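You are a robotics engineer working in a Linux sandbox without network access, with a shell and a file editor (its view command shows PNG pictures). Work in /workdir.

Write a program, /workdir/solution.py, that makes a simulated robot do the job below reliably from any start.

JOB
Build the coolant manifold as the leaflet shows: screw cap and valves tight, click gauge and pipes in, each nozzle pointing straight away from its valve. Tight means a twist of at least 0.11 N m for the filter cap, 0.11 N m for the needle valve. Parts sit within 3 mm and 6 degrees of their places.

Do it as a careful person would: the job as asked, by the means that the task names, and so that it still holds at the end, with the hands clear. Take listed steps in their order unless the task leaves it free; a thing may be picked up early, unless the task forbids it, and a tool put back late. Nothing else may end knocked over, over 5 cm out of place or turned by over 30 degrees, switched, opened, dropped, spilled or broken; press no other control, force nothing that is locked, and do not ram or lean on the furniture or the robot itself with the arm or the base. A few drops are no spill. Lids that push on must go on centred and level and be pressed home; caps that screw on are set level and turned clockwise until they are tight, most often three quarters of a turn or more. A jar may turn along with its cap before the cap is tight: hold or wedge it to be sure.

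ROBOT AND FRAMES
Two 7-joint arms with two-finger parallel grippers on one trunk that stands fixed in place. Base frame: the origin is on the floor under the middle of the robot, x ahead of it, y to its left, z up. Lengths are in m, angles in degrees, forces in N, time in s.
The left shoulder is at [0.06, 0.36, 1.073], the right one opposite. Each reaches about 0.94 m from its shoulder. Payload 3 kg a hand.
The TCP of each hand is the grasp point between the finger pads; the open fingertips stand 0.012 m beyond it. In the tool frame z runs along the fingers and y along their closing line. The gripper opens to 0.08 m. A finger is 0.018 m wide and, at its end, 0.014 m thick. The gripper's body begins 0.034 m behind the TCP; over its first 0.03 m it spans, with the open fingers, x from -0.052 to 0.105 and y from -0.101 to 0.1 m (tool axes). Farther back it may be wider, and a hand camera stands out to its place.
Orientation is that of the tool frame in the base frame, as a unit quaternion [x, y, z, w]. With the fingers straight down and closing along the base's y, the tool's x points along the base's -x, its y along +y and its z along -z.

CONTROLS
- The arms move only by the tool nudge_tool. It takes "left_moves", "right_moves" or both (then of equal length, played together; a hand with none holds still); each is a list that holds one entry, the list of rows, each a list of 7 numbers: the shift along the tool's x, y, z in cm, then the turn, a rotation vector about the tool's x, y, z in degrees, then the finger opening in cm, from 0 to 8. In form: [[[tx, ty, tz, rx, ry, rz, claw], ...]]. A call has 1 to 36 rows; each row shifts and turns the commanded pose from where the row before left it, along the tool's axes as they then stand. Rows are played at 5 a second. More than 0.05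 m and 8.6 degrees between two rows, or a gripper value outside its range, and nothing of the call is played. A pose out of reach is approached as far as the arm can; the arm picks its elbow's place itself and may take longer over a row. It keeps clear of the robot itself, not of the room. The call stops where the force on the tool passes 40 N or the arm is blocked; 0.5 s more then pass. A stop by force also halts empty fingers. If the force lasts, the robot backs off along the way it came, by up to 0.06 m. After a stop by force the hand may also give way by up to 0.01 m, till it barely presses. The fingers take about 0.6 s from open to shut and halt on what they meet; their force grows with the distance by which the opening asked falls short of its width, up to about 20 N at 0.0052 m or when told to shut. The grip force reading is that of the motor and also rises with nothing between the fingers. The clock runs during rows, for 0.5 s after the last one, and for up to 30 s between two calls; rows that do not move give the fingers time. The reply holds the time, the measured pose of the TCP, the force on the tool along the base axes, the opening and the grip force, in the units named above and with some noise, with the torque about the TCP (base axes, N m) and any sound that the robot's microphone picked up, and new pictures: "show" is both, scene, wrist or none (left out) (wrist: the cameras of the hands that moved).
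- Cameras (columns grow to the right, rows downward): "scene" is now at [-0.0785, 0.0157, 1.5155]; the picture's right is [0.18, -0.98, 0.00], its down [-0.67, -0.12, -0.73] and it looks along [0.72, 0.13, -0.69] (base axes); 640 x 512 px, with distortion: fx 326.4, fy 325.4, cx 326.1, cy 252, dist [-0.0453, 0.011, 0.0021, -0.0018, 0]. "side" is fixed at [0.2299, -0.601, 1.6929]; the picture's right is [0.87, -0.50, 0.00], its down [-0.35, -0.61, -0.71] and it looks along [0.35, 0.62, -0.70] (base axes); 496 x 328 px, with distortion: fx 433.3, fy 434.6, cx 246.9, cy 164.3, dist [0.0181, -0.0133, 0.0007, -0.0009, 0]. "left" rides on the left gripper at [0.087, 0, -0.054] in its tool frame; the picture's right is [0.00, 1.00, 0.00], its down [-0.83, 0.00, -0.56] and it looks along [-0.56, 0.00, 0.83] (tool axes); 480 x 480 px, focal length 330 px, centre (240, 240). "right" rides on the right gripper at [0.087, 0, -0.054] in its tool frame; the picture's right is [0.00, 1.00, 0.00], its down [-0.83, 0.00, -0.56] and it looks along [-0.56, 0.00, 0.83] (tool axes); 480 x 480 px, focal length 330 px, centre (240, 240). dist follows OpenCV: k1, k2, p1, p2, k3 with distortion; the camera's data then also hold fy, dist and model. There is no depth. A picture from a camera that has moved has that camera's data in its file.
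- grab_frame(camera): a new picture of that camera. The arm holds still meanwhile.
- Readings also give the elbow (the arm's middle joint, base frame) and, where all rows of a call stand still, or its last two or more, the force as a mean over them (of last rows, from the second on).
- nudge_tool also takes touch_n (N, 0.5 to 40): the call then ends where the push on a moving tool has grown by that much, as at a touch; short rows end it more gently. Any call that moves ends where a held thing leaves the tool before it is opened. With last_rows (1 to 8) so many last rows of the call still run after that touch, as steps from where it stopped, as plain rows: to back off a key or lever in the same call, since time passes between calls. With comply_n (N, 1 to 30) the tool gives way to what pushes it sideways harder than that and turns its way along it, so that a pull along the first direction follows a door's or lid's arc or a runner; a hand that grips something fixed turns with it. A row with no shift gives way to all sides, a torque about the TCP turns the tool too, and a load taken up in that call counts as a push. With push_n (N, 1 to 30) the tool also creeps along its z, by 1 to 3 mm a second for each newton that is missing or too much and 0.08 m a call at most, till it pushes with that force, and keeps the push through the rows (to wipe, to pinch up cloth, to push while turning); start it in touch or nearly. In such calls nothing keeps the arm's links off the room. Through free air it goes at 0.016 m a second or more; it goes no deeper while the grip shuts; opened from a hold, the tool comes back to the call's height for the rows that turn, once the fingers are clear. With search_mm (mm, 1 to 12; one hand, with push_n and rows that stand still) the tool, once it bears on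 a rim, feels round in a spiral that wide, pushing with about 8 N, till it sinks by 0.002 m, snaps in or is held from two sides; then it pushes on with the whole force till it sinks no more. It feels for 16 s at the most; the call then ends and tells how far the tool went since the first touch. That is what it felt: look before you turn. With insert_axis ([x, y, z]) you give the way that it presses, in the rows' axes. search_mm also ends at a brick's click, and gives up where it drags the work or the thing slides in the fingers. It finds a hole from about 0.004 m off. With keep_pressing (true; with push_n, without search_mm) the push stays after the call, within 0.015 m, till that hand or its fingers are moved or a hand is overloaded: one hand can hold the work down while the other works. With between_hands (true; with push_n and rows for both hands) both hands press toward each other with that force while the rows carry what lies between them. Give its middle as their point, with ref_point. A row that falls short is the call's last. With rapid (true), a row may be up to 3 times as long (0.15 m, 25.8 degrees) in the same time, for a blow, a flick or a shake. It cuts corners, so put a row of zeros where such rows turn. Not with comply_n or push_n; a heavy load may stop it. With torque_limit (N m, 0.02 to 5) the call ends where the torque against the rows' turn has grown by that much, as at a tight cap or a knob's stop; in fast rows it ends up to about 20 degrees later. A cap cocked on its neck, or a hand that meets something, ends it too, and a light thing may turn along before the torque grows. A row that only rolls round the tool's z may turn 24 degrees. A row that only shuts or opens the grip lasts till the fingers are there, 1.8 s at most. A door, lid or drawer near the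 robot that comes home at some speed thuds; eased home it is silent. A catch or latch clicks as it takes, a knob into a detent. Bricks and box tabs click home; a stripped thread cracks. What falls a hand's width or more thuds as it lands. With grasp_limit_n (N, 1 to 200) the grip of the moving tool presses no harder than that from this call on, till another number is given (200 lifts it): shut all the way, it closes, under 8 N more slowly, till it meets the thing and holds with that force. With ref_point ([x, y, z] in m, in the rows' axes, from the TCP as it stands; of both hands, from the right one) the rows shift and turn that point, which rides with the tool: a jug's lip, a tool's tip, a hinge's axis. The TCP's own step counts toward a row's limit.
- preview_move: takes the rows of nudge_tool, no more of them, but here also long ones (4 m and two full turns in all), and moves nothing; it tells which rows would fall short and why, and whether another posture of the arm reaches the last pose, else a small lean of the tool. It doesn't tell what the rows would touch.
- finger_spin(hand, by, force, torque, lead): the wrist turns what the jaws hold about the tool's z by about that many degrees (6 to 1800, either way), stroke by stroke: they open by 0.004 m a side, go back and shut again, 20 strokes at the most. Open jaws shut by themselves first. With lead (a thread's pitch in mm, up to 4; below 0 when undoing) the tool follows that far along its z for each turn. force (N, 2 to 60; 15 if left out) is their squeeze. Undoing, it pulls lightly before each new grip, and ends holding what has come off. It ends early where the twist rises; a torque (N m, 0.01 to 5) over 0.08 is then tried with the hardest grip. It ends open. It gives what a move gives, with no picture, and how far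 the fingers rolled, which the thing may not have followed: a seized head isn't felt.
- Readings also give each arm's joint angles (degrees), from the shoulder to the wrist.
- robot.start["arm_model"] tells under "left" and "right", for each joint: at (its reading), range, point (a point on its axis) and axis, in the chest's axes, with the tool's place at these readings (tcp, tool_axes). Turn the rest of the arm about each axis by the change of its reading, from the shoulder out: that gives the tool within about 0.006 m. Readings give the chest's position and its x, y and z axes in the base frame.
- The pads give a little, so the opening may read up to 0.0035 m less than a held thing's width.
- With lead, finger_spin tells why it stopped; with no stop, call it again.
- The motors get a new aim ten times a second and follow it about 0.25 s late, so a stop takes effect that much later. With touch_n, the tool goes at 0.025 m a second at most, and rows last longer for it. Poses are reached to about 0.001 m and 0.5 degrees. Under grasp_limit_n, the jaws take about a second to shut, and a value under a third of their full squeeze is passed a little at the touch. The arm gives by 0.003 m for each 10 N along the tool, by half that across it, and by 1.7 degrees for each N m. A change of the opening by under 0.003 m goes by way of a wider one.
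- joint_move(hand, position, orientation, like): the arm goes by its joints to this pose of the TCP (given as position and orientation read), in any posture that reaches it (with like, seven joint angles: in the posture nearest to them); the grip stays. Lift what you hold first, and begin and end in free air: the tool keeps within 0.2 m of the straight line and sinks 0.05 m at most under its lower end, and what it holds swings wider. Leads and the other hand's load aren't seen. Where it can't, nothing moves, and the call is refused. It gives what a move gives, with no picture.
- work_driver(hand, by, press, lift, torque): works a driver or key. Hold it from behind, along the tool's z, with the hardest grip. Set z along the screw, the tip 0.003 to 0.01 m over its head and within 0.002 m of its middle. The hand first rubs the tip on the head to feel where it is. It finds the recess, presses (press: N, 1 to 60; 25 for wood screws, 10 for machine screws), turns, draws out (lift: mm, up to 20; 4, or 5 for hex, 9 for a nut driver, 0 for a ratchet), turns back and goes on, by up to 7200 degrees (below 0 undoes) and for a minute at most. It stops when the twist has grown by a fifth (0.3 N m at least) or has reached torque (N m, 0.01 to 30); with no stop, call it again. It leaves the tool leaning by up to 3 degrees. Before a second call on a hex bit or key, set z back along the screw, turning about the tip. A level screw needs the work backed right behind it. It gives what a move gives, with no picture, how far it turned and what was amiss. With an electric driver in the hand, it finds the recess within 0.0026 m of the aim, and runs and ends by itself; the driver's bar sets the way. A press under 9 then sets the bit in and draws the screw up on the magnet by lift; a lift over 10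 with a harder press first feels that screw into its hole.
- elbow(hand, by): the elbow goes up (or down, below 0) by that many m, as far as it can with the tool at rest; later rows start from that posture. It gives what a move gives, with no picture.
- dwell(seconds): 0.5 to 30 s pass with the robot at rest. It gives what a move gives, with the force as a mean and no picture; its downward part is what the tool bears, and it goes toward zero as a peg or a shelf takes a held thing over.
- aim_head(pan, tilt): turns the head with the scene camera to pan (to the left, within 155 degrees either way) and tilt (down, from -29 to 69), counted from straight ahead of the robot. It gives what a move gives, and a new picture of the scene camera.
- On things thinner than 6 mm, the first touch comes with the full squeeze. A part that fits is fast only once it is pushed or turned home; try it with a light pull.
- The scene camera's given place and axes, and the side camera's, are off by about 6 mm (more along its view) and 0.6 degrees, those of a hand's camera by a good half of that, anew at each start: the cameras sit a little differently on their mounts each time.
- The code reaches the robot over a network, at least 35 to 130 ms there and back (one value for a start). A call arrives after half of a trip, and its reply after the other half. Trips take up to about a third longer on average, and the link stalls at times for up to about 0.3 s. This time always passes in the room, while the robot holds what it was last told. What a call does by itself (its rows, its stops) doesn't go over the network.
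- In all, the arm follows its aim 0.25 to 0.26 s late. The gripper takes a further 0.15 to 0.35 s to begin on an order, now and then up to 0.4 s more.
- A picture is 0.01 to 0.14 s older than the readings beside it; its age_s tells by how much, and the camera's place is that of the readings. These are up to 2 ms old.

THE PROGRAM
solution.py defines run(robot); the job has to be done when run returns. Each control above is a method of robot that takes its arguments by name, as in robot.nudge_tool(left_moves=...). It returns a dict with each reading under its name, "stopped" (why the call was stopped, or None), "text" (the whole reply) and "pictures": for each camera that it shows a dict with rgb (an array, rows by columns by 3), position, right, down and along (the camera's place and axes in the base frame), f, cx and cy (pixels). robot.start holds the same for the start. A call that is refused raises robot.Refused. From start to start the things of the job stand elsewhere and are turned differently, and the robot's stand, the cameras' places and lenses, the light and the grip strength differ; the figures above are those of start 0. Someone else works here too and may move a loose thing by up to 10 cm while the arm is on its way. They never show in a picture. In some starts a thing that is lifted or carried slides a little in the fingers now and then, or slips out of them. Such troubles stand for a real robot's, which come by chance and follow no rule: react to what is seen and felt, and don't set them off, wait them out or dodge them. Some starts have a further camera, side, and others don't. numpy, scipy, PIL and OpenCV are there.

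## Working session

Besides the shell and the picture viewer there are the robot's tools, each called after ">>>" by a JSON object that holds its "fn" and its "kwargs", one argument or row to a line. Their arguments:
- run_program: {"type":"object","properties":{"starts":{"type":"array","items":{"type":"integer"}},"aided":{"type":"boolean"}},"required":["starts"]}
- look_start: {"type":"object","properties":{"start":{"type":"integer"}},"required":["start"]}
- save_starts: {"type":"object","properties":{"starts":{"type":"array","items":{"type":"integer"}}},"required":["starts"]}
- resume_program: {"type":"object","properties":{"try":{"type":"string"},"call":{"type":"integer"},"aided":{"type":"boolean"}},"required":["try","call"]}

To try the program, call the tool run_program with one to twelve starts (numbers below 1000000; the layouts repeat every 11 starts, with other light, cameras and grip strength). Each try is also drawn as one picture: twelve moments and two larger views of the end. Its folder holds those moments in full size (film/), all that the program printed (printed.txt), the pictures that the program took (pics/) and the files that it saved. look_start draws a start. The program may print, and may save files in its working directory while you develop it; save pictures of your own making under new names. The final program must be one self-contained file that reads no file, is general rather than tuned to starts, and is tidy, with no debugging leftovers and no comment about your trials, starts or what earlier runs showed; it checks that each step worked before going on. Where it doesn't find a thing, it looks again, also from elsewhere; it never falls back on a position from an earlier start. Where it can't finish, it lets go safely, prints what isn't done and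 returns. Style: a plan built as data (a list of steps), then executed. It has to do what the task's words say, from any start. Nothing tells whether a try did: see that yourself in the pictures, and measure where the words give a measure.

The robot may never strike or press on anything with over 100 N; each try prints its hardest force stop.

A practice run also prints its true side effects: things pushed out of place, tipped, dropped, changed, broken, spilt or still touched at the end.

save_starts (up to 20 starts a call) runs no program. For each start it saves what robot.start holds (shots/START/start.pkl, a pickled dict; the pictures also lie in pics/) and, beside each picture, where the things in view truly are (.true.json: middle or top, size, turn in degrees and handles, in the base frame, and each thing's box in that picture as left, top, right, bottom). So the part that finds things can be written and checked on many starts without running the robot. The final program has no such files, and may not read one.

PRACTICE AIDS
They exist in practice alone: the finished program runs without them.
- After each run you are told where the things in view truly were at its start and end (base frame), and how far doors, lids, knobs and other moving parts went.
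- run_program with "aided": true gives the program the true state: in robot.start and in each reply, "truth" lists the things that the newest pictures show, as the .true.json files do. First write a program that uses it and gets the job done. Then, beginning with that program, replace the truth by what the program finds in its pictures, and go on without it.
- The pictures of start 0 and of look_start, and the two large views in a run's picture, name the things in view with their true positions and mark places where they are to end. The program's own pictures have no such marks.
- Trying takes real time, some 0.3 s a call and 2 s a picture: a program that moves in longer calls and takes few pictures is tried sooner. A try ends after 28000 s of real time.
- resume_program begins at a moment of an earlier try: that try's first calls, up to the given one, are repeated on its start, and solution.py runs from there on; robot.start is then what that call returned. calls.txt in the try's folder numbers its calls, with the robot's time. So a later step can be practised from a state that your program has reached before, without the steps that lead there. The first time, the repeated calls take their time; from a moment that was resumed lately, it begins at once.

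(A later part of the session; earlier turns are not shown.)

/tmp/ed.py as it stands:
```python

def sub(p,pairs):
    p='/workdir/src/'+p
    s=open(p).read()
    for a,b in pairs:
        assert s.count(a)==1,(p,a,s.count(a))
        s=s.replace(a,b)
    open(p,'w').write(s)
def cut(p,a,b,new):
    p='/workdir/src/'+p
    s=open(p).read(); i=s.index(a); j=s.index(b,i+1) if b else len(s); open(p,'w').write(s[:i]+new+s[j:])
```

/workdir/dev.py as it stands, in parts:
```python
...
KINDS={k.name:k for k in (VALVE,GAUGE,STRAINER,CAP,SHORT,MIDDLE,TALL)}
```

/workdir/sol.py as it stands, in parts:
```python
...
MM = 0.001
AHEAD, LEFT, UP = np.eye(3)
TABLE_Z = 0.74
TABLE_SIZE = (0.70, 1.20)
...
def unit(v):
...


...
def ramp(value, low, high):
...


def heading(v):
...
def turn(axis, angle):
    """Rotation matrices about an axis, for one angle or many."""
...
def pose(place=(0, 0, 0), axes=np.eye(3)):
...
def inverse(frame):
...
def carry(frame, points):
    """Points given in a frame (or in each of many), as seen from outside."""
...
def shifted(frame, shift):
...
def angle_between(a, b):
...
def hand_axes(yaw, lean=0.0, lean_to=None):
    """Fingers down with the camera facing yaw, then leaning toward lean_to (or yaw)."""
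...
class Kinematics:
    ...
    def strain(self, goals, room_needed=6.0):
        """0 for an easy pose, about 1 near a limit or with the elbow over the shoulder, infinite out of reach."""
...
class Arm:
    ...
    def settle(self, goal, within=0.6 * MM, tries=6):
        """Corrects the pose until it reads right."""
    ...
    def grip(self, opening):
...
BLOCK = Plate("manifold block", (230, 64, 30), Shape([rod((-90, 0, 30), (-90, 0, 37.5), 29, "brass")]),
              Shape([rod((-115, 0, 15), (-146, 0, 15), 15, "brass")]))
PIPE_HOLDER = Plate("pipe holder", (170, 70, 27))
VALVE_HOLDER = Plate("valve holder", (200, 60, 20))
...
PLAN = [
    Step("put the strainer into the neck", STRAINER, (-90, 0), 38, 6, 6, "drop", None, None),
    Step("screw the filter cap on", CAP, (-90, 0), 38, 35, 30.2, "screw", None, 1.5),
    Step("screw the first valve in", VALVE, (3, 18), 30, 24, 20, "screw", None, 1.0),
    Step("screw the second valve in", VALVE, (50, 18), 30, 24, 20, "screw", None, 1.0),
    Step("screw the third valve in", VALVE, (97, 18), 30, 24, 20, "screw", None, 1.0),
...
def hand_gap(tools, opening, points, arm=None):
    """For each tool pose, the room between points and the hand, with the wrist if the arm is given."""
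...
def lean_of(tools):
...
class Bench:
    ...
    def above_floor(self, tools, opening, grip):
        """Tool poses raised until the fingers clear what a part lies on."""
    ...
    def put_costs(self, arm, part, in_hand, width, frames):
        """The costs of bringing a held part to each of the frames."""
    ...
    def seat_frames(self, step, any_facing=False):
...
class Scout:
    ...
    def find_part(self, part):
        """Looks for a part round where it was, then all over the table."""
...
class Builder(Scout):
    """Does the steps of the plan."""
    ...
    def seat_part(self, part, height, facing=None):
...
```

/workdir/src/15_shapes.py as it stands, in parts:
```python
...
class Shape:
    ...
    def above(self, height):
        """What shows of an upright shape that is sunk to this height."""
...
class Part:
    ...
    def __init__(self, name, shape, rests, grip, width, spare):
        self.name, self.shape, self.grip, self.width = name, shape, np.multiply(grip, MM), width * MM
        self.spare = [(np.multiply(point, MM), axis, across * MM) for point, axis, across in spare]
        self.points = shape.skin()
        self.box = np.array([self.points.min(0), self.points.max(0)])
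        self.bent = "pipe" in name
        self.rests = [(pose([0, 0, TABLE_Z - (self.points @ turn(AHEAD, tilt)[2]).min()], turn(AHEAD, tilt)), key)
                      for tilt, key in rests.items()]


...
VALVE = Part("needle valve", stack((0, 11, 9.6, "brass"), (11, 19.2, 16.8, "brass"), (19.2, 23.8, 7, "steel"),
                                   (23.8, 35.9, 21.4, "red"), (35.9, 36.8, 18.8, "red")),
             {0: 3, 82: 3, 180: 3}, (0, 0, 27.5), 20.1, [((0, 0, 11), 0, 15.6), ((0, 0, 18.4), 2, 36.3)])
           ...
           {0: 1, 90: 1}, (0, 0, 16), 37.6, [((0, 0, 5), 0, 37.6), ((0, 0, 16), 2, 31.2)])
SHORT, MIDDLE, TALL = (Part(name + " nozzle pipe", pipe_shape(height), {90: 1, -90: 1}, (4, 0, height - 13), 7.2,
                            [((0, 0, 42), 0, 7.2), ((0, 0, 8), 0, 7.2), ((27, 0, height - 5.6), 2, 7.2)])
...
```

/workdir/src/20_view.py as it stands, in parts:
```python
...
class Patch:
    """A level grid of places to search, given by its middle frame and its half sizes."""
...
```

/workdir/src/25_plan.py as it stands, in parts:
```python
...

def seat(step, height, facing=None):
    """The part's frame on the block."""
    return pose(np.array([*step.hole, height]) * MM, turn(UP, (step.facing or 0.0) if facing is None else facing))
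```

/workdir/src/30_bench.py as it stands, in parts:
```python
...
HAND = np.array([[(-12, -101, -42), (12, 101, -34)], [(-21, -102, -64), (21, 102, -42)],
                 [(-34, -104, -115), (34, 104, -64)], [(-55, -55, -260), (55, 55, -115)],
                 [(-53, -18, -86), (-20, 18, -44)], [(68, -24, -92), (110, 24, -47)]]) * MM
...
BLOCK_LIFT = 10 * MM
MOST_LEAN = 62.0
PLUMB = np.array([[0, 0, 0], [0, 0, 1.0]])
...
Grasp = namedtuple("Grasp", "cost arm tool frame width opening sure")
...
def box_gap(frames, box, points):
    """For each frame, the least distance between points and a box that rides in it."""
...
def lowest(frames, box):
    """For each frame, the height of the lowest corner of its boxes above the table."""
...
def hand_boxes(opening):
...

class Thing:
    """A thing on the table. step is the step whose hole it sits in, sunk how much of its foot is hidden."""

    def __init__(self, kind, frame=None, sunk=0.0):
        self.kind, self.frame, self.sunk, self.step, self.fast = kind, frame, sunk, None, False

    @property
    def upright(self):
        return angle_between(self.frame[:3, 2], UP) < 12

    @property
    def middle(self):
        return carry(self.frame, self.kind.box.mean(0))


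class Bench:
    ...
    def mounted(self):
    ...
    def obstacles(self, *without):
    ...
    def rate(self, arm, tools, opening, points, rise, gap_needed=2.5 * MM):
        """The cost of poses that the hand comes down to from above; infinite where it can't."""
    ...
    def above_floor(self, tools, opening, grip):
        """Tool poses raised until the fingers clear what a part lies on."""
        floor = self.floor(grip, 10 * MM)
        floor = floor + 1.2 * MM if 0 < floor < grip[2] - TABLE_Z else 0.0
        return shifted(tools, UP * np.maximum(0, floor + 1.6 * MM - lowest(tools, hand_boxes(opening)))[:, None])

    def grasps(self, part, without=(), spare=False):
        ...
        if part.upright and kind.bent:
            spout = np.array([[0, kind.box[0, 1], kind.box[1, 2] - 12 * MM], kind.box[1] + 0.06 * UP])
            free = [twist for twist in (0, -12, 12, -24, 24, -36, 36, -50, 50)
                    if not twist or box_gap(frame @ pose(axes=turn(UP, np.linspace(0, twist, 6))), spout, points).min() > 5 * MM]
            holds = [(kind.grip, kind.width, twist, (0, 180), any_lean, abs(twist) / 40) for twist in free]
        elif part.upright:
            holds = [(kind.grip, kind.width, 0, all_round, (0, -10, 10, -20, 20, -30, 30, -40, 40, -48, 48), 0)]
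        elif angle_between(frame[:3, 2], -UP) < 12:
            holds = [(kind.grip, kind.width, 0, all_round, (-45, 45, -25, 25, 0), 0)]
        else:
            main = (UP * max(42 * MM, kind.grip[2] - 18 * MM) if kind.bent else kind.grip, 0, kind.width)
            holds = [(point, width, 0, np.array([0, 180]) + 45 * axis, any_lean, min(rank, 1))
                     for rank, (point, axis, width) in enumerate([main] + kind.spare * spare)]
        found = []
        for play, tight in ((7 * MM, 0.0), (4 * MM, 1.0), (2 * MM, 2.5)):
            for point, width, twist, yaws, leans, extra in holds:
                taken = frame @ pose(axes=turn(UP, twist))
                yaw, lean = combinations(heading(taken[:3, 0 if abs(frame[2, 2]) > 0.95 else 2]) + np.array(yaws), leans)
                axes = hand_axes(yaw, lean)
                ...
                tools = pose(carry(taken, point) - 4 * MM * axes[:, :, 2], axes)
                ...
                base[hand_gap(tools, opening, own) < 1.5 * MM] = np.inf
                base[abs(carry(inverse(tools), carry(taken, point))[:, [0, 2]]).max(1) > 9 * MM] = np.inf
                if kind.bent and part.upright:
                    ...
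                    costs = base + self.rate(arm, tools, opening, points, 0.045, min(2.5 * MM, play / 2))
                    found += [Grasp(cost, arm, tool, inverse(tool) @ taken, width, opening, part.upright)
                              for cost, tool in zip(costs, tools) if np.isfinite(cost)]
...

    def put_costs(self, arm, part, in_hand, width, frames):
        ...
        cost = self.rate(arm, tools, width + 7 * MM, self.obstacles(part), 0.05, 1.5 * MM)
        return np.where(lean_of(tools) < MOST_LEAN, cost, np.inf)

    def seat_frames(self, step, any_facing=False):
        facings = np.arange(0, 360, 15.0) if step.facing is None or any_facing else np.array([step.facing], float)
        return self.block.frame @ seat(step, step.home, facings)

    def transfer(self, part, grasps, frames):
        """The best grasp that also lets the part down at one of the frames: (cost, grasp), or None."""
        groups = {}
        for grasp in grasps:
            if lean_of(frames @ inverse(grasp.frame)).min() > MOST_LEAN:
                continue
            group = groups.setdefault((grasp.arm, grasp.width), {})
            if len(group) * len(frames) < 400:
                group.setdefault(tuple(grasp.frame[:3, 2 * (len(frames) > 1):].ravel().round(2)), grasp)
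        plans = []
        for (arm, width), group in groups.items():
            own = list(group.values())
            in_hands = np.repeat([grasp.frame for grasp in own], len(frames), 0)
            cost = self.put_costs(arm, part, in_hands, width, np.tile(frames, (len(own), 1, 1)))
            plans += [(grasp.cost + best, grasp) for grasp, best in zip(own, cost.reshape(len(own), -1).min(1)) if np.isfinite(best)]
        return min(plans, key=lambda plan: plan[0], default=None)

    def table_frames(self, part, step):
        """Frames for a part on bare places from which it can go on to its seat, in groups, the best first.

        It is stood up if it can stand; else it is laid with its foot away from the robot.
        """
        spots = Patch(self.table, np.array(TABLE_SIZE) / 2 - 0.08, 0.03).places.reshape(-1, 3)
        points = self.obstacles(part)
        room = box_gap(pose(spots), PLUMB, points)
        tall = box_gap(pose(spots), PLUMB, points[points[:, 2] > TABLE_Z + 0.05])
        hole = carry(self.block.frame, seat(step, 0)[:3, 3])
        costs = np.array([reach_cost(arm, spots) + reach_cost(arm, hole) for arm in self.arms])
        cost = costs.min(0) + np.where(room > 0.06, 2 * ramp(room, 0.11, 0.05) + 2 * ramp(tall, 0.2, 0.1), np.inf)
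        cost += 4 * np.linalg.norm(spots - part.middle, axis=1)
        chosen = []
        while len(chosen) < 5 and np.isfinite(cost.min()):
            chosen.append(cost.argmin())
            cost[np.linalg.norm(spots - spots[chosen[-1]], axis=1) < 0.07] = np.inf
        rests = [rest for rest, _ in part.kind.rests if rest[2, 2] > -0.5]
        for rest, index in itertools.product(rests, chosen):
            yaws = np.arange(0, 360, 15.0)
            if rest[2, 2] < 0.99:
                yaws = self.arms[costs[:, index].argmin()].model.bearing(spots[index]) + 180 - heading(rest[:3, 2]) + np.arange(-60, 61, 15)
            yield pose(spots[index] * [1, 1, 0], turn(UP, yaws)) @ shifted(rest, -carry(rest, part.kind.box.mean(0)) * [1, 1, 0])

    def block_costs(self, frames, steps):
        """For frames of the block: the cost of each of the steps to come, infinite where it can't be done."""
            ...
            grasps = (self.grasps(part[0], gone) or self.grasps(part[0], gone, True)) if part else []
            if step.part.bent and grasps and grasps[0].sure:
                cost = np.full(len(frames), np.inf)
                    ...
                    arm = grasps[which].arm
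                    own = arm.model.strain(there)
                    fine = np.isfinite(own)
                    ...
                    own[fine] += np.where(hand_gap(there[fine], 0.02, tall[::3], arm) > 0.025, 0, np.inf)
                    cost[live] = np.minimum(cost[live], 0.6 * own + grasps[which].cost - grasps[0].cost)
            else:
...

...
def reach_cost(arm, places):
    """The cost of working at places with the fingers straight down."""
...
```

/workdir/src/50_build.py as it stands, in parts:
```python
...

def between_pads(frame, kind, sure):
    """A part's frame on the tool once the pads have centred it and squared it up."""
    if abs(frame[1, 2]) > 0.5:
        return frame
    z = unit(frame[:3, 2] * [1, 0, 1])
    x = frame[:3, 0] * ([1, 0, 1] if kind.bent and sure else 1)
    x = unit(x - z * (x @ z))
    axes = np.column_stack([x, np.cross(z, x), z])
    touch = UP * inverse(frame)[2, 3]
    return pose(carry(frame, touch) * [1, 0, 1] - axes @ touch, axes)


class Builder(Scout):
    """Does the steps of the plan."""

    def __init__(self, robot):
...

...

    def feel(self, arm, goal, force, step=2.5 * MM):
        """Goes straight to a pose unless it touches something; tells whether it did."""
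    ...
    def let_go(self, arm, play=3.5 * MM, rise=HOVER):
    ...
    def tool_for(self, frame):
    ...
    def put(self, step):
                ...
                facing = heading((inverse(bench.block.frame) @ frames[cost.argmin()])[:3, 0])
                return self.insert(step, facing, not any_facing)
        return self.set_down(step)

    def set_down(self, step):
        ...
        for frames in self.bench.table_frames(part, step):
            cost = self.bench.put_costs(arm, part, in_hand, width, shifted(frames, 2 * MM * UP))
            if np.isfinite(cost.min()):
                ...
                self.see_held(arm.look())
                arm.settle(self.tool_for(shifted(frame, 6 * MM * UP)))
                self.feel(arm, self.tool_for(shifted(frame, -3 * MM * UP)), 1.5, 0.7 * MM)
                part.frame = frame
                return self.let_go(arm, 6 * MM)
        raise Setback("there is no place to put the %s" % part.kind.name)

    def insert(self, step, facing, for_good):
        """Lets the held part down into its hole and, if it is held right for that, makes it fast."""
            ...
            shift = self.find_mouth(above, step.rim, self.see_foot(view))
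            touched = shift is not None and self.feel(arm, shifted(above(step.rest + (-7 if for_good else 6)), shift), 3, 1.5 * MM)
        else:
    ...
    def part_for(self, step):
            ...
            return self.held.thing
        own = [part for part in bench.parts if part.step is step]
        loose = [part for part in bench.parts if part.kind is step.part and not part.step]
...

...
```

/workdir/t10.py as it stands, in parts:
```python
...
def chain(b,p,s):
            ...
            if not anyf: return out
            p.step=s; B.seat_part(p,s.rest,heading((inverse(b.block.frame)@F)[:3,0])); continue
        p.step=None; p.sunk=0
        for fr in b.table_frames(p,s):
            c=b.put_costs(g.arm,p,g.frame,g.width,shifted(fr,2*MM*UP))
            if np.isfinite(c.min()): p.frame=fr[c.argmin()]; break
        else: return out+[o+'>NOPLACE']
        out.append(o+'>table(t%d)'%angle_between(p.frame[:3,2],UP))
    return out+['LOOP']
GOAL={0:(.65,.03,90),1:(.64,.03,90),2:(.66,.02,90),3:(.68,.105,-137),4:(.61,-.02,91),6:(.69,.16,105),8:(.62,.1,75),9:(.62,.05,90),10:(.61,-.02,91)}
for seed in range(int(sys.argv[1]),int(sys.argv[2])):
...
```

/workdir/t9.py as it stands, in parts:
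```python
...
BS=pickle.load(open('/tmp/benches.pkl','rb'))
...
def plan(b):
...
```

```bash
cd /workdir; cat > t8.py <<'E'
from t9 import *
sol.MOST_LEAN=95
GOAL={0:(.65,.03,90),3:(.68,.105,-137),4:(.61,-.02,91),6:(.69,.16,105),1:(.65,-.33,-90)}
K={k.name:k for k in (*KINDS.values(),BLOCK,PIPE_HOLDER,VALVE_HOLDER)}
print(BS[0].arms[1].model.limits.tolist())
for L,(x,y,a) in GOAL.items():
  for k in (6,7,8):
    b=copy.deepcopy(BS[L]); B=Builder.__new__(Builder); B.bench=b
    for t in b.parts+b.holders+[b.block]: t.kind=K[t.kind.name]
    b.block.frame=pose([x,y,.74],turn(UP,a)); p=b.parts[k]
    for q,st in list(zip(b.parts,PLAN))[:k]: q.step=st; B.seat_part(q,st.home)
    rest=p.kind.rests[0][0]; out=[]; own=carry(rest,p.kind.points)
    for yaw,lean in ((0,0),(0,10),(0,20),(0,30),(180,-30),(180,-40),(180,-50)):
        ax=hand_axes(heading(-rest[:3,2])+yaw,lean); pt=carry(rest,UP*max(.042,p.kind.grip[2]-.018))
        T=b.above_floor(pose(pt-.004*ax[:,2],ax)[None],.02,pt)[0]; H=inverse(T)@rest
        for hole in (PLAN[k],PLAN[8]):
            out.append('/'.join('%d'%np.isfinite(b.put_costs(arm,p,H,.0072,shifted(b.seat_frames(hole,True),.006*UP))).sum() for arm in b.arms))
        out.append('(%d g%.1f) |'%(lean_of(inverse(H)),hand_gap(T[None],.0106,own)[0]*1e3) if L==0 else '|')
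    print(L,p.kind.name[:5],*out)
arm=b.arms[1]
for d in (.5,.6,.7,.8):
    print(d)
    for yaw,lean in ((0,20),(0,30),(180,-40),(180,-50)):
        f=np.arange(-180,180,15.); T=pose([.06+d,-.36,.757],hand_axes(f+yaw,lean+0*f)); print('   ',yaw,lean,''.join('.' if np.isinf(s) else str(min(9,int(s*3))) for s in arm.model.strain(T)))
E
python3 t8.py
```

```text
[[-164.0, 164.0], [-99.0, 99.0], [-164.0, 164.0], [6.0, 174.0], [-164.0, 164.0], [-33.0, 179.0], [-209.0, 119.0]]
0 short 0/0 0/0 (89 g1.5) | 0/0 4/0 (79 g1.5) | 0/0 5/1 (70 g1.5) | 4/0 7/6 (59 g1.5) | 0/0 0/0 (59 g1.5) | 2/0 6/5 (49 g1.5) | 5/1 10/6 (39 g1.5) |
0 middl 3/2 4/3 (89 g1.5) | 4/2 5/3 (79 g1.5) | 7/3 7/4 (70 g1.5) | 8/6 10/5 (59 g1.5) | 6/2 6/1 (59 g1.5) | 7/4 7/6 (49 g1.5) | 12/9 12/8 (39 g1.5) |
0 tall  5/3 5/3 (89 g1.5) | 7/3 7/3 (79 g1.5) | 11/5 11/5 (70 g1.5) | 11/7 11/7 (59 g1.5) | 6/1 6/1 (59 g1.5) | 8/7 8/7 (49 g1.5) | 12/12 12/12 (39 g1.5) |
3 short 0/2 3/4 | 0/2 5/5 | 0/3 5/6 | 3/5 8/9 | 0/0 0/0 | 2/2 3/5 | 5/7 9/10 |
3 middl 3/3 5/7 | 3/4 6/7 | 4/7 6/8 | 8/10 10/10 | 4/6 3/6 | 4/7 3/7 | 13/13 10/12 |
3 tall  5/6 5/6 | 6/7 6/7 | 8/8 8/8 | 10/10 10/10 | 3/6 3/6 | 4/7 4/7 | 15/13 15/13 |
4 short 0/0 2/0 | 0/0 5/0 | 1/0 5/1 | 4/0 8/5 | 0/0 0/0 | 3/0 7/3 | 6/1 12/7 |
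4 middl 5/2 5/4 | 6/2 6/4 | 7/3 7/5 | 8/7 11/6 | 6/2 7/1 | 7/4 8/2 | 12/9 15/9 |
4 tall  6/4 6/4 | 8/4 8/4 | 12/6 12/6 | 12/7 12/7 | 7/1 7/1 | 8/3 8/3 | 15/13 15/13 |
6 short 0/0 0/0 | 0/0 5/0 | 1/0 5/1 | 4/0 8/3 | 0/0 0/0 | 3/1 4/4 | 6/1 12/3 |
6 middl 3/1 5/0 | 5/1 6/1 | 7/4 7/3 | 9/5 11/5 | 7/6 4/5 | 7/6 8/5 | 13/6 15/5 |
6 tall  6/1 6/1 | 8/2 8/2 | 11/4 11/4 | 13/5 13/5 | 7/5 7/5 | 8/6 8/6 | 16/7 16/7 |
1 short 0/0 0/4 | 0/0 0/5 | 0/0 0/5 | 0/3 0/7 | 0/0 0/0 | 0/3 0/10 | 0/5 0/10 |
1 middl 0/4 0/5 | 0/4 0/6 | 0/5 0/7 | 0/11 0/13 | 0/9 0/9 | 0/13 0/12 | 0/13 0/12 |
1 tall  0/6 0/6 | 0/7 0/7 | 0/11 0/11 | 0/15 0/15 | 0/10 0/10 | 0/12 0/12 | 0/13 0/13 |
0.5
    0 20 001.....2100000110000000
    0 30 0012......2...2321000000
    180 -40 0000001124......21100000
    180 -50 0000001134......31100000
0.6
    0 20 001....10000000000000000
    0 30 001......210001110000000
    180 -40 00000001122.....11000000
    180 -50 .210000123......21000012
0.7
    0 20 11....100000000000000001
    0 30 .......110000000000002..
    180 -40 ....200011111...10002...
    180 -50 .....101122.....1101....
0.8
    0 20 .......31000000013......
    0 30 .......31000000013......
    180 -40 .......310000...13......
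    180 -50 ........11101...1.......
```

```bash
cd /workdir; python3 - <<'E'
exec(open('/tmp/ed.py').read())
cut('50_build.py','def between_pads(','class Builder','')
sub('30_bench.py',[('''class Thing:''','''def between_pads(frame, kind, sure):
    """A part's frame on the tool once the pads have centred it and squared it up.

    A round part whose turn isn't known is given the turn in which it would lie with the hand above it.
    """
    across = abs(frame[1, 2]) < 0.5
    z = unit(frame[:3, 2] * [1, not across, 1])
    x = frame[:3, 0] * [1, not (kind.bent and sure), 1] if kind.bent or sure else np.cross([0.01, 0, -1], z)
    x = unit(x - z * (x @ z))
    axes = np.column_stack([x, np.cross(z, x), z])
    touch = UP * inverse(frame)[2, 3]
    return pose(carry(frame, touch) * [1, not across, 1] - axes @ touch, axes)


class Thing:'''),
('Grasp(cost, arm, tool, inverse(tool) @ taken, width, opening, part.upright)','Grasp(cost, arm, tool, between_pads(inverse(tool) @ taken, kind, part.upright), width, opening, part.upright)'),
('''[:, [0, 2]]).max(1) > 9 * MM] = np.inf''','''[:, [0, 2]]).max(1) > 10.5 * MM] = np.inf'''),
('floor + 1.6 * MM - lowest','floor + 1.3 * MM - lowest'),
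('all_round, (-45, 45, -25, 25, 0), 0)]','all_round, (-45, -35, 25, 30, 40), 0)]'),
('''            main = (UP * max(42 * MM, kind.grip[2] - 18 * MM) if kind.bent else kind.grip, 0, kind.width)''','''            main = (kind.side_grip, 0, kind.width)'''),
('MOST_LEAN = 62.0','MOST_LEAN = 86.0'),
('''        return np.where(lean_of(tools) < MOST_LEAN, cost, np.inf)
''','''        return np.where(lean_of(tools) < MOST_LEAN, cost + 1.5 * ramp(lean_of(tools), 55, MOST_LEAN) ** 2, np.inf)
'''),
('''        facings = np.arange(0, 360, 15.0) if step.facing is None or any_facing else np.array([step.facing], float)
        return self.block.frame @ seat(step, step.home, facings)
''','''        step = stopover(step) if any_facing else step
        facings = np.arange(0, 360, 15.0) if step.facing is None or any_facing else np.array([step.facing], float)
        return self.block.frame @ seat(step, step.home, facings)
''')])
cut('30_bench.py','''    def transfer(''','''    def block_costs(''','''    def transfer(self, part, grasps, frames):
        """The best grasp that also lets the part down at one of the frames: (cost, grasp), or None."""
        groups = {}
        for grasp in grasps:
            tools = frames @ inverse(grasp.frame)
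            if np.any((lean_of(tools) < MOST_LEAN) & (lowest(tools, hand_boxes(grasp.width)) > 1 * MM)):
                group = groups.setdefault((grasp.arm, grasp.width), {})
                if len(group) * len(frames) < 400:
                    group.setdefault(tuple(grasp.frame[:3, 2 * (len(frames) > 1):].ravel().round(2)), grasp)
        plans = []
        for (arm, width), group in groups.items():
            own = list(group.values())
            in_hands = np.repeat([grasp.frame for grasp in own], len(frames), 0)
            cost = self.put_costs(arm, part, in_hands, width, np.tile(frames, (len(own), 1, 1)))
            plans += [(grasp.cost + best, grasp) for grasp, best in zip(own, cost.reshape(len(own), -1).min(1)) if np.isfinite(best)]
        return min(plans, key=lambda plan: plan[0], default=None)

    def table_frames(self, part, step):
        """Frames for a part just above bare places, in groups, the best first.

        It is stood up if it can stand. Else it is laid so that a hand can take it for standing it up.
        A part that is on its head is at least tipped over.
        """
        kind, points = part.kind, self.obstacles(part)
        spots = Patch(self.table, np.array(TABLE_SIZE) / 2 - 0.08, 0.03).places.reshape(-1, 3)
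        room = box_gap(pose(spots), PLUMB, points)
        tall = box_gap(pose(spots), PLUMB, points[points[:, 2] > TABLE_Z + 0.05])
        hole = carry(self.block.frame, seat(step, 0)[:3, 3])
        crowded = np.where(room > 0.06, 2 * ramp(room, 0.11, 0.05) + 2 * ramp(tall, 0.2, 0.1), np.inf)
        for rest in [rest for rest, _ in kind.rests if rest[2, 2] > -0.5] + [kind.tilted(105)] * (not kind.bent):
            arms, lying = self.arms, abs(rest[2, 2]) < 0.99
            if lying:
                grip, axes = carry(rest, kind.side_grip), hand_axes(heading(-rest[:3, 2]), 20 if kind.bent else 30)
                onward = self.above_floor(pose(grip, axes)[None], kind.width, grip)[0]
                arms = [arm for arm in arms if not kind.bent or np.isfinite(
                    self.put_costs(arm, part, inverse(onward) @ rest, kind.width, self.seat_frames(step, True)).min())]
            cost = np.min([reach_cost(arm, spots) + reach_cost(arm, hole) for arm in arms] + [crowded + 9], 0)
            cost += crowded + 4 * np.linalg.norm(spots - part.middle, axis=1)
            for _ in range(6 * bool(arms)):
                if np.isfinite(cost.min()):
                    spot = spots[cost.argmin()]
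                    cost[np.linalg.norm(spots - spot, axis=1) < 0.07] = np.inf
                    places = pose(spot * [1, 1, 0] + 2 * MM * UP, turn(UP, np.arange(0, 360, 15.0)))
                    places = places @ pose(-carry(rest, kind.box.mean(0)) * [1, 1, 0])
                    if lying:
                        places = places[np.min([self.rate(arm, places @ onward, kind.width + 0.016, points, 0.045) for arm in arms], 0) < 1.2]
                    if len(places):
                        yield places @ rest

''')
cut('30_bench.py','''            if step.part.bent and grasps and grasps[0].sure:''','''                    own = arm.model.strain(there)''','''            if step.part.bent and grasps:
                cost = np.full(len(frames), np.inf)
                live = np.flatnonzero(np.isfinite(np.sum(costs, 0))) if costs else np.arange(len(frames))
                others = np.vstack([carry(seat(s, s.home), s.part.points) for s in PLAN[:PLAN.index(step)]] + [BLOCK.points])
                grasps = list({(grasp.arm, *grasp.frame.ravel().round(2)): grasp for grasp in grasps[::-1]}.values())
                grasps.sort(key=lambda grasp: grasp.cost)
                seats = [seat(step, step.home)] if grasps[0].sure else seat(stopover(step), step.rest, np.arange(0, 360, 45.0))
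                tools = np.array([frame @ inverse(grasp.frame) for grasp in grasps for frame in seats])
                fits = (hand_gap(tools, step.part.width + 7 * MM, others) > 3 * MM) & (lean_of(tools) < 72)
                for which in np.flatnonzero(fits & (lowest(shifted(tools, TABLE_Z * UP), HAND) > 0))[:6 + len(seats) // 2]:
                    there, grasp = frames[live] @ tools[which], grasps[which // len(seats)]
                    arm = grasp.arm
''')
sub('30_bench.py',[('0.6 * own + grasps[which].cost - grasps[0].cost','0.6 * own + grasp.cost - grasps[0].cost')])
sub('15_shapes.py',[('''        self.rests = [(pose([0, 0, TABLE_Z - (self.points @ turn(AHEAD, tilt)[2]).min()], turn(AHEAD, tilt)), key)
                      for tilt, key in rests.items()]
''','''        self.side_grip = UP * (self.grip[2] - 16 * MM) if self.bent else self.grip
        self.rests = [(self.tilted(tilt), key) for tilt, key in rests.items()]

    def tilted(self, tilt):
        """Its frame when it touches the table at a tilt."""
        return pose([0, 0, TABLE_Z - (self.points @ turn(AHEAD, tilt)[2]).min()], turn(AHEAD, tilt))
'''),('{90: 1, -90: 1}','{93: 1, -93: 1}')])
sub('25_plan.py',[('''def seat(''','''def stopover(step):
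    """Where a part that is not held right is stood to be taken anew: a pipe in the last hole, which has most room."""
    return step._replace(hole=PLAN[-1].hole, home=step.rest + 6) if step.part.bent else step


def seat(''')])
sub('50_build.py',[('return self.insert(step, facing, not any_facing)','return self.insert(stopover(step) if any_facing else step, facing, not any_facing)'),
('shifted(frames, 2 * MM * UP))','frames)'),
('''                arm.settle(self.tool_for(shifted(frame, 6 * MM * UP)))
                self.feel(arm, self.tool_for(shifted(frame, -3 * MM * UP)), 1.5, 0.7 * MM)
                part.frame = frame
                return self.let_go(arm, 6 * MM)
''','''                arm.settle(self.tool_for(shifted(frame, 4 * MM * UP)))
                self.feel(arm, self.tool_for(shifted(frame, -5 * MM * UP)), 1.5, 0.7 * MM)
                part.frame = shifted(frame, -2 * MM * UP)
                self.let_go(arm, 6 * MM)
                return self.find_part(part) if frame[2, 2] < -0.2 else None
'''),
('above(step.rest + (-7 if for_good else 6))','above(step.rest - 7 if for_good else step.home)'),
('own = [part for part in bench.parts if part.step is step]','own = [part for part in bench.mounted() if part.step.title == step.title]')])
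E
sh build.sh; python3 - <<'E'
s=open('/workdir/t10.py').read()
s=s.replace("shifted(fr,2*MM*UP)","fr").replace("p.frame=fr[c.argmin()]; break","p.frame=shifted(fr[c.argmin()],-.002*UP); break")
s=s.replace("p.step=s; B.seat_part(p,s.rest","p.step=stopover(s); B.seat_part(p,s.rest").replace("'low'","'hi'")
s=s.replace("        out.append(o+'>table(t%d)'%angle_between(p.frame[:3,2],UP))\n","        out.append(o+'>table(t%d)'%angle_between(p.frame[:3,2],UP))\n        if p.frame[2,2]<-.2: p.frame=pose(p.frame[:3,3]*[1,1,0],turn(UP,heading(p.frame[:3,0])))@p.kind.tilted(82 if p.kind is VALVE else 90)\n")
open('/workdir/t10.py','w').write(s)
E
python3 t8.py >/dev/null 2>&1 & sed -i 's/^BS=pickle.load.*/BS=pickle.load(open("\/tmp\/benches.pkl","rb"))/' t9.py; wait
export OMP_NUM_THREADS=1 OPENBLAS_NUM_THREADS=1; (timeout 300 python3 t10.py 0 30 "[6,7,8]" > /tmp/r1.txt 2>&1 &); timeout 300 python3 t10.py 30 60 "[0,1,2,4,5]" > /tmp/r2.txt 2>&1; sleep 15; cat /tmp/r1.txt /tmp/r2.txt | cut -c1-150
```

```text
0 L9 middle t92 [ 0.66 -0.15] foot->90 gap5 r39hi>seat52 r4>seat4 t4
1 L4 middle t92 [ 0.71 -0.15] foot->-152 gap11 r15>seat78hi l0>seat0 t4
2 L9 short  t92 [ 0.69 -0.05] foot->50 gap5 r9>table(t93) r50hi>seat42 l4>seat4 t7
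3 L9 short  t92 [ 0.67 -0.07] foot->-97 gap2 r14>table(t92) r29>seat63hi l4>seat4 t7
4 L8 tall n t92 [ 0.7 -0.1] foot->81 gap19 l19>table(t92) l50hi>seat42 l0>seat0 t9
5 L8 tall n t92 [ 0.77 -0.  ] foot->-122 gap39 l14hi>table(t92) l50hi>seat42 l0>seat0 t6
6 L4 middle t92 [ 0.69 -0.19] foot->-58 gap11 r24hi>table(t92) r29>seat63hi r0>seat0 t10
7 L10 middle t92 [ 0.64 -0.22] foot->-49 gap12 r29hi>table(t92) r45hi>seat47 r0>seat0 t12
8 L8 short  t92 [ 0.78 -0.04] foot->2 gap15 l45hi>seat48 l4hi>seat4hi t5
9 L3 tall n t92 [0.8  0.04] foot->-140 gap67 NONE t2
10 L8 tall n t92 [ 0.72 -0.03] foot->-21 gap39 l19hi>table(t92) l29hi>seat63 l0>seat0 t9
11 L1 short  t92 [ 0.76 -0.05] foot->-64 gap60 r19hi>table(t93) r24>seat68hi l4>seat4 t11
12 L6 short  t92 [0.8  0.09] foot->63 gap8 l4>table(t92) r50hi>seat42 l4hi>seat4hi t7
13 L10 tall n t92 [0.69 0.01] foot->130 gap10 r14>seat78hi l0>seat0 t4
14 L1 tall n t92 [0.78 0.  ] foot->-35 gap7 NONE t2
15 L10 tall n t92 [ 0.75 -0.04] foot->-45 gap4 NONE t3
16 L4 middle t92 [ 0.73 -0.13] foot->-19 gap10 r14hi>table(t92) r29>seat63hi r0>seat0 t8
17 L8 tall n t92 [ 0.68 -0.15] foot->-49 gap2 r39hi>seat53 l0>seat0 t3
18 L10 middle t92 [0.79 0.01] foot->175 gap55 l9>table(t93) l19>seat73hi r0>seat0 t9
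19 L6 middle t92 [ 0.79 -0.04] foot->-137 gap8 r4>table(t93) l50hi>seat42 l0>seat0 t6
30 L0 filter t89 [ 0.59 -0.09] foot->42 gap11 l50hi>seat39 t1
31 L4 pressu t63 [0.66 0.34] foot->84 gap3 l0>table(t64) l39hi>seat23 l0>seat0 t5
32 L9 gauze  t89 [ 0.67 -0.11] foot->-155 gap19 r14hi>table(t89) r45hi>table(t0) r0>seat0 t8
33 L9 needle t82 [0.73 0.17] foot->2 gap43 l9>seat72hi t0
34 L0 gauze  t89 [0.81 0.1 ] foot->13 gap97 l45hi>table(t0) r0>seat0 t4
35 L0 filter t89 [ 0.75 -0.03] foot->100 gap39 r9>seat79hi t2
36 L3 gauze  t89 [ 0.61 -0.21] foot->-86 gap118 l29>table(t0) l0>seat0 t3
37 L1 needle t180 [0.77 0.58] foot->83 gap58 l24>table(t105) l24>seat56hi t4
38 L2 needle t82 [0.65 0.31] foot->30 gap22 l50hi>seat31 t1
39 L10 needle t180 [0.56 0.36] foot->-32 gap92 l24>table(t105) l35hi>seat46 t5
40 L6 needle t180 [0.61 0.28] foot->-40 gap13 l24>table(t105) l50hi>seat31 t6
41 L6 pressu t180 [0.82 0.53] foot->-85 gap52 l24>table(t105) l50hi>seat39 l0>seat0 t6
42 L0 needle t180 [ 0.7  -0.02] foot->4 gap11 NONE t2
43 L4 needle t82 [0.74 0.17] foot->0 gap107 l34hi>seat47 t1
44 L8 gauze  t89 [0.58 0.16] foot->-161 gap2 l19hi>table(t89) l29>table(t0) l0>seat0 t10
45 L10 needle t180 [0.63 0.37] foot->-17 gap27 l25>table(t105) l35hi>seat46 t5
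46 L4 pressu t64 [0.64 0.3 ] foot->-43 gap29 l29>seat34hi l0>seat0 t2
47 L0 needle t180 [0.56 0.03] foot->162 gap44 r24>table(t105) r29>seat52hi t6
48 L1 filter t89 [ 0.62 -0.14] foot->127 gap2 r0>table(t89) r50hi>seat39 t4
49 L0 filter t89 [ 0.65 -0.14] foot->94 gap8 r50hi>seat40 t1
50 L9 needle t180 [0.58 0.19] foot->113 gap13 l24>table(t105) l34hi>seat47 t4
51 L3 pressu t180 [0.78 0.42] foot->20 gap57 l24>table(t105) l50hi>seat39 l0>seat0 t7
52 L10 needle t82 [0.66 0.22] foot->-126 gap17 l50hi>seat31 t0
53 L8 gauze  t89 [0.57 0.2 ] foot->19 gap4 l24>table(t0) l0>seat0 t4
54 L2 filter t89 [ 0.72 -0.05] foot->-106 gap3 r0>table(t89) r50hi>seat39 t3
55 L10 pressu t180 [0.71 0.09] foot->-16 gap53 l24>table(t105) l50hi>seat39 r0>seat0 t8
56 L3 needle t82 [0.79 0.25] foot->-51 gap33 l24>seat57hi t0
57 L0 needle t180 [0.72 0.09] foot->-115 gap31 l29>table(t105) l24>seat56hi t4
58 L4 filter t89 [ 0.61 -0.22] foot->-77 gap36 r29hi>table(t89) r50hi>seat39 t4
59 L9 needle t180 [0.83 0.42] foot->92 gap76 l24>table(t105) l50hi>seat31 t3
```

```bash
cd /workdir && ls && wc -l src/*.py
```

```text
__pycache__
ba.py
build.sh
dev.py
ed.py
geo.py
lib.py
mont.py
pics
pp.sh
runs
shots
sol.py
solution.py
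src
start0
stat.sh
t10.py
t6.py
t7.py
t8.py
t9.py
   109 src/00_head.py
    16 src/05_debug.py
   193 src/10_arm.py
   181 src/15_shapes.py
   326 src/20_view.py
    31 src/25_plan.py
   456 src/30_bench.py
   262 src/40_scout.py
   388 src/50_build.py
  1962 total
```

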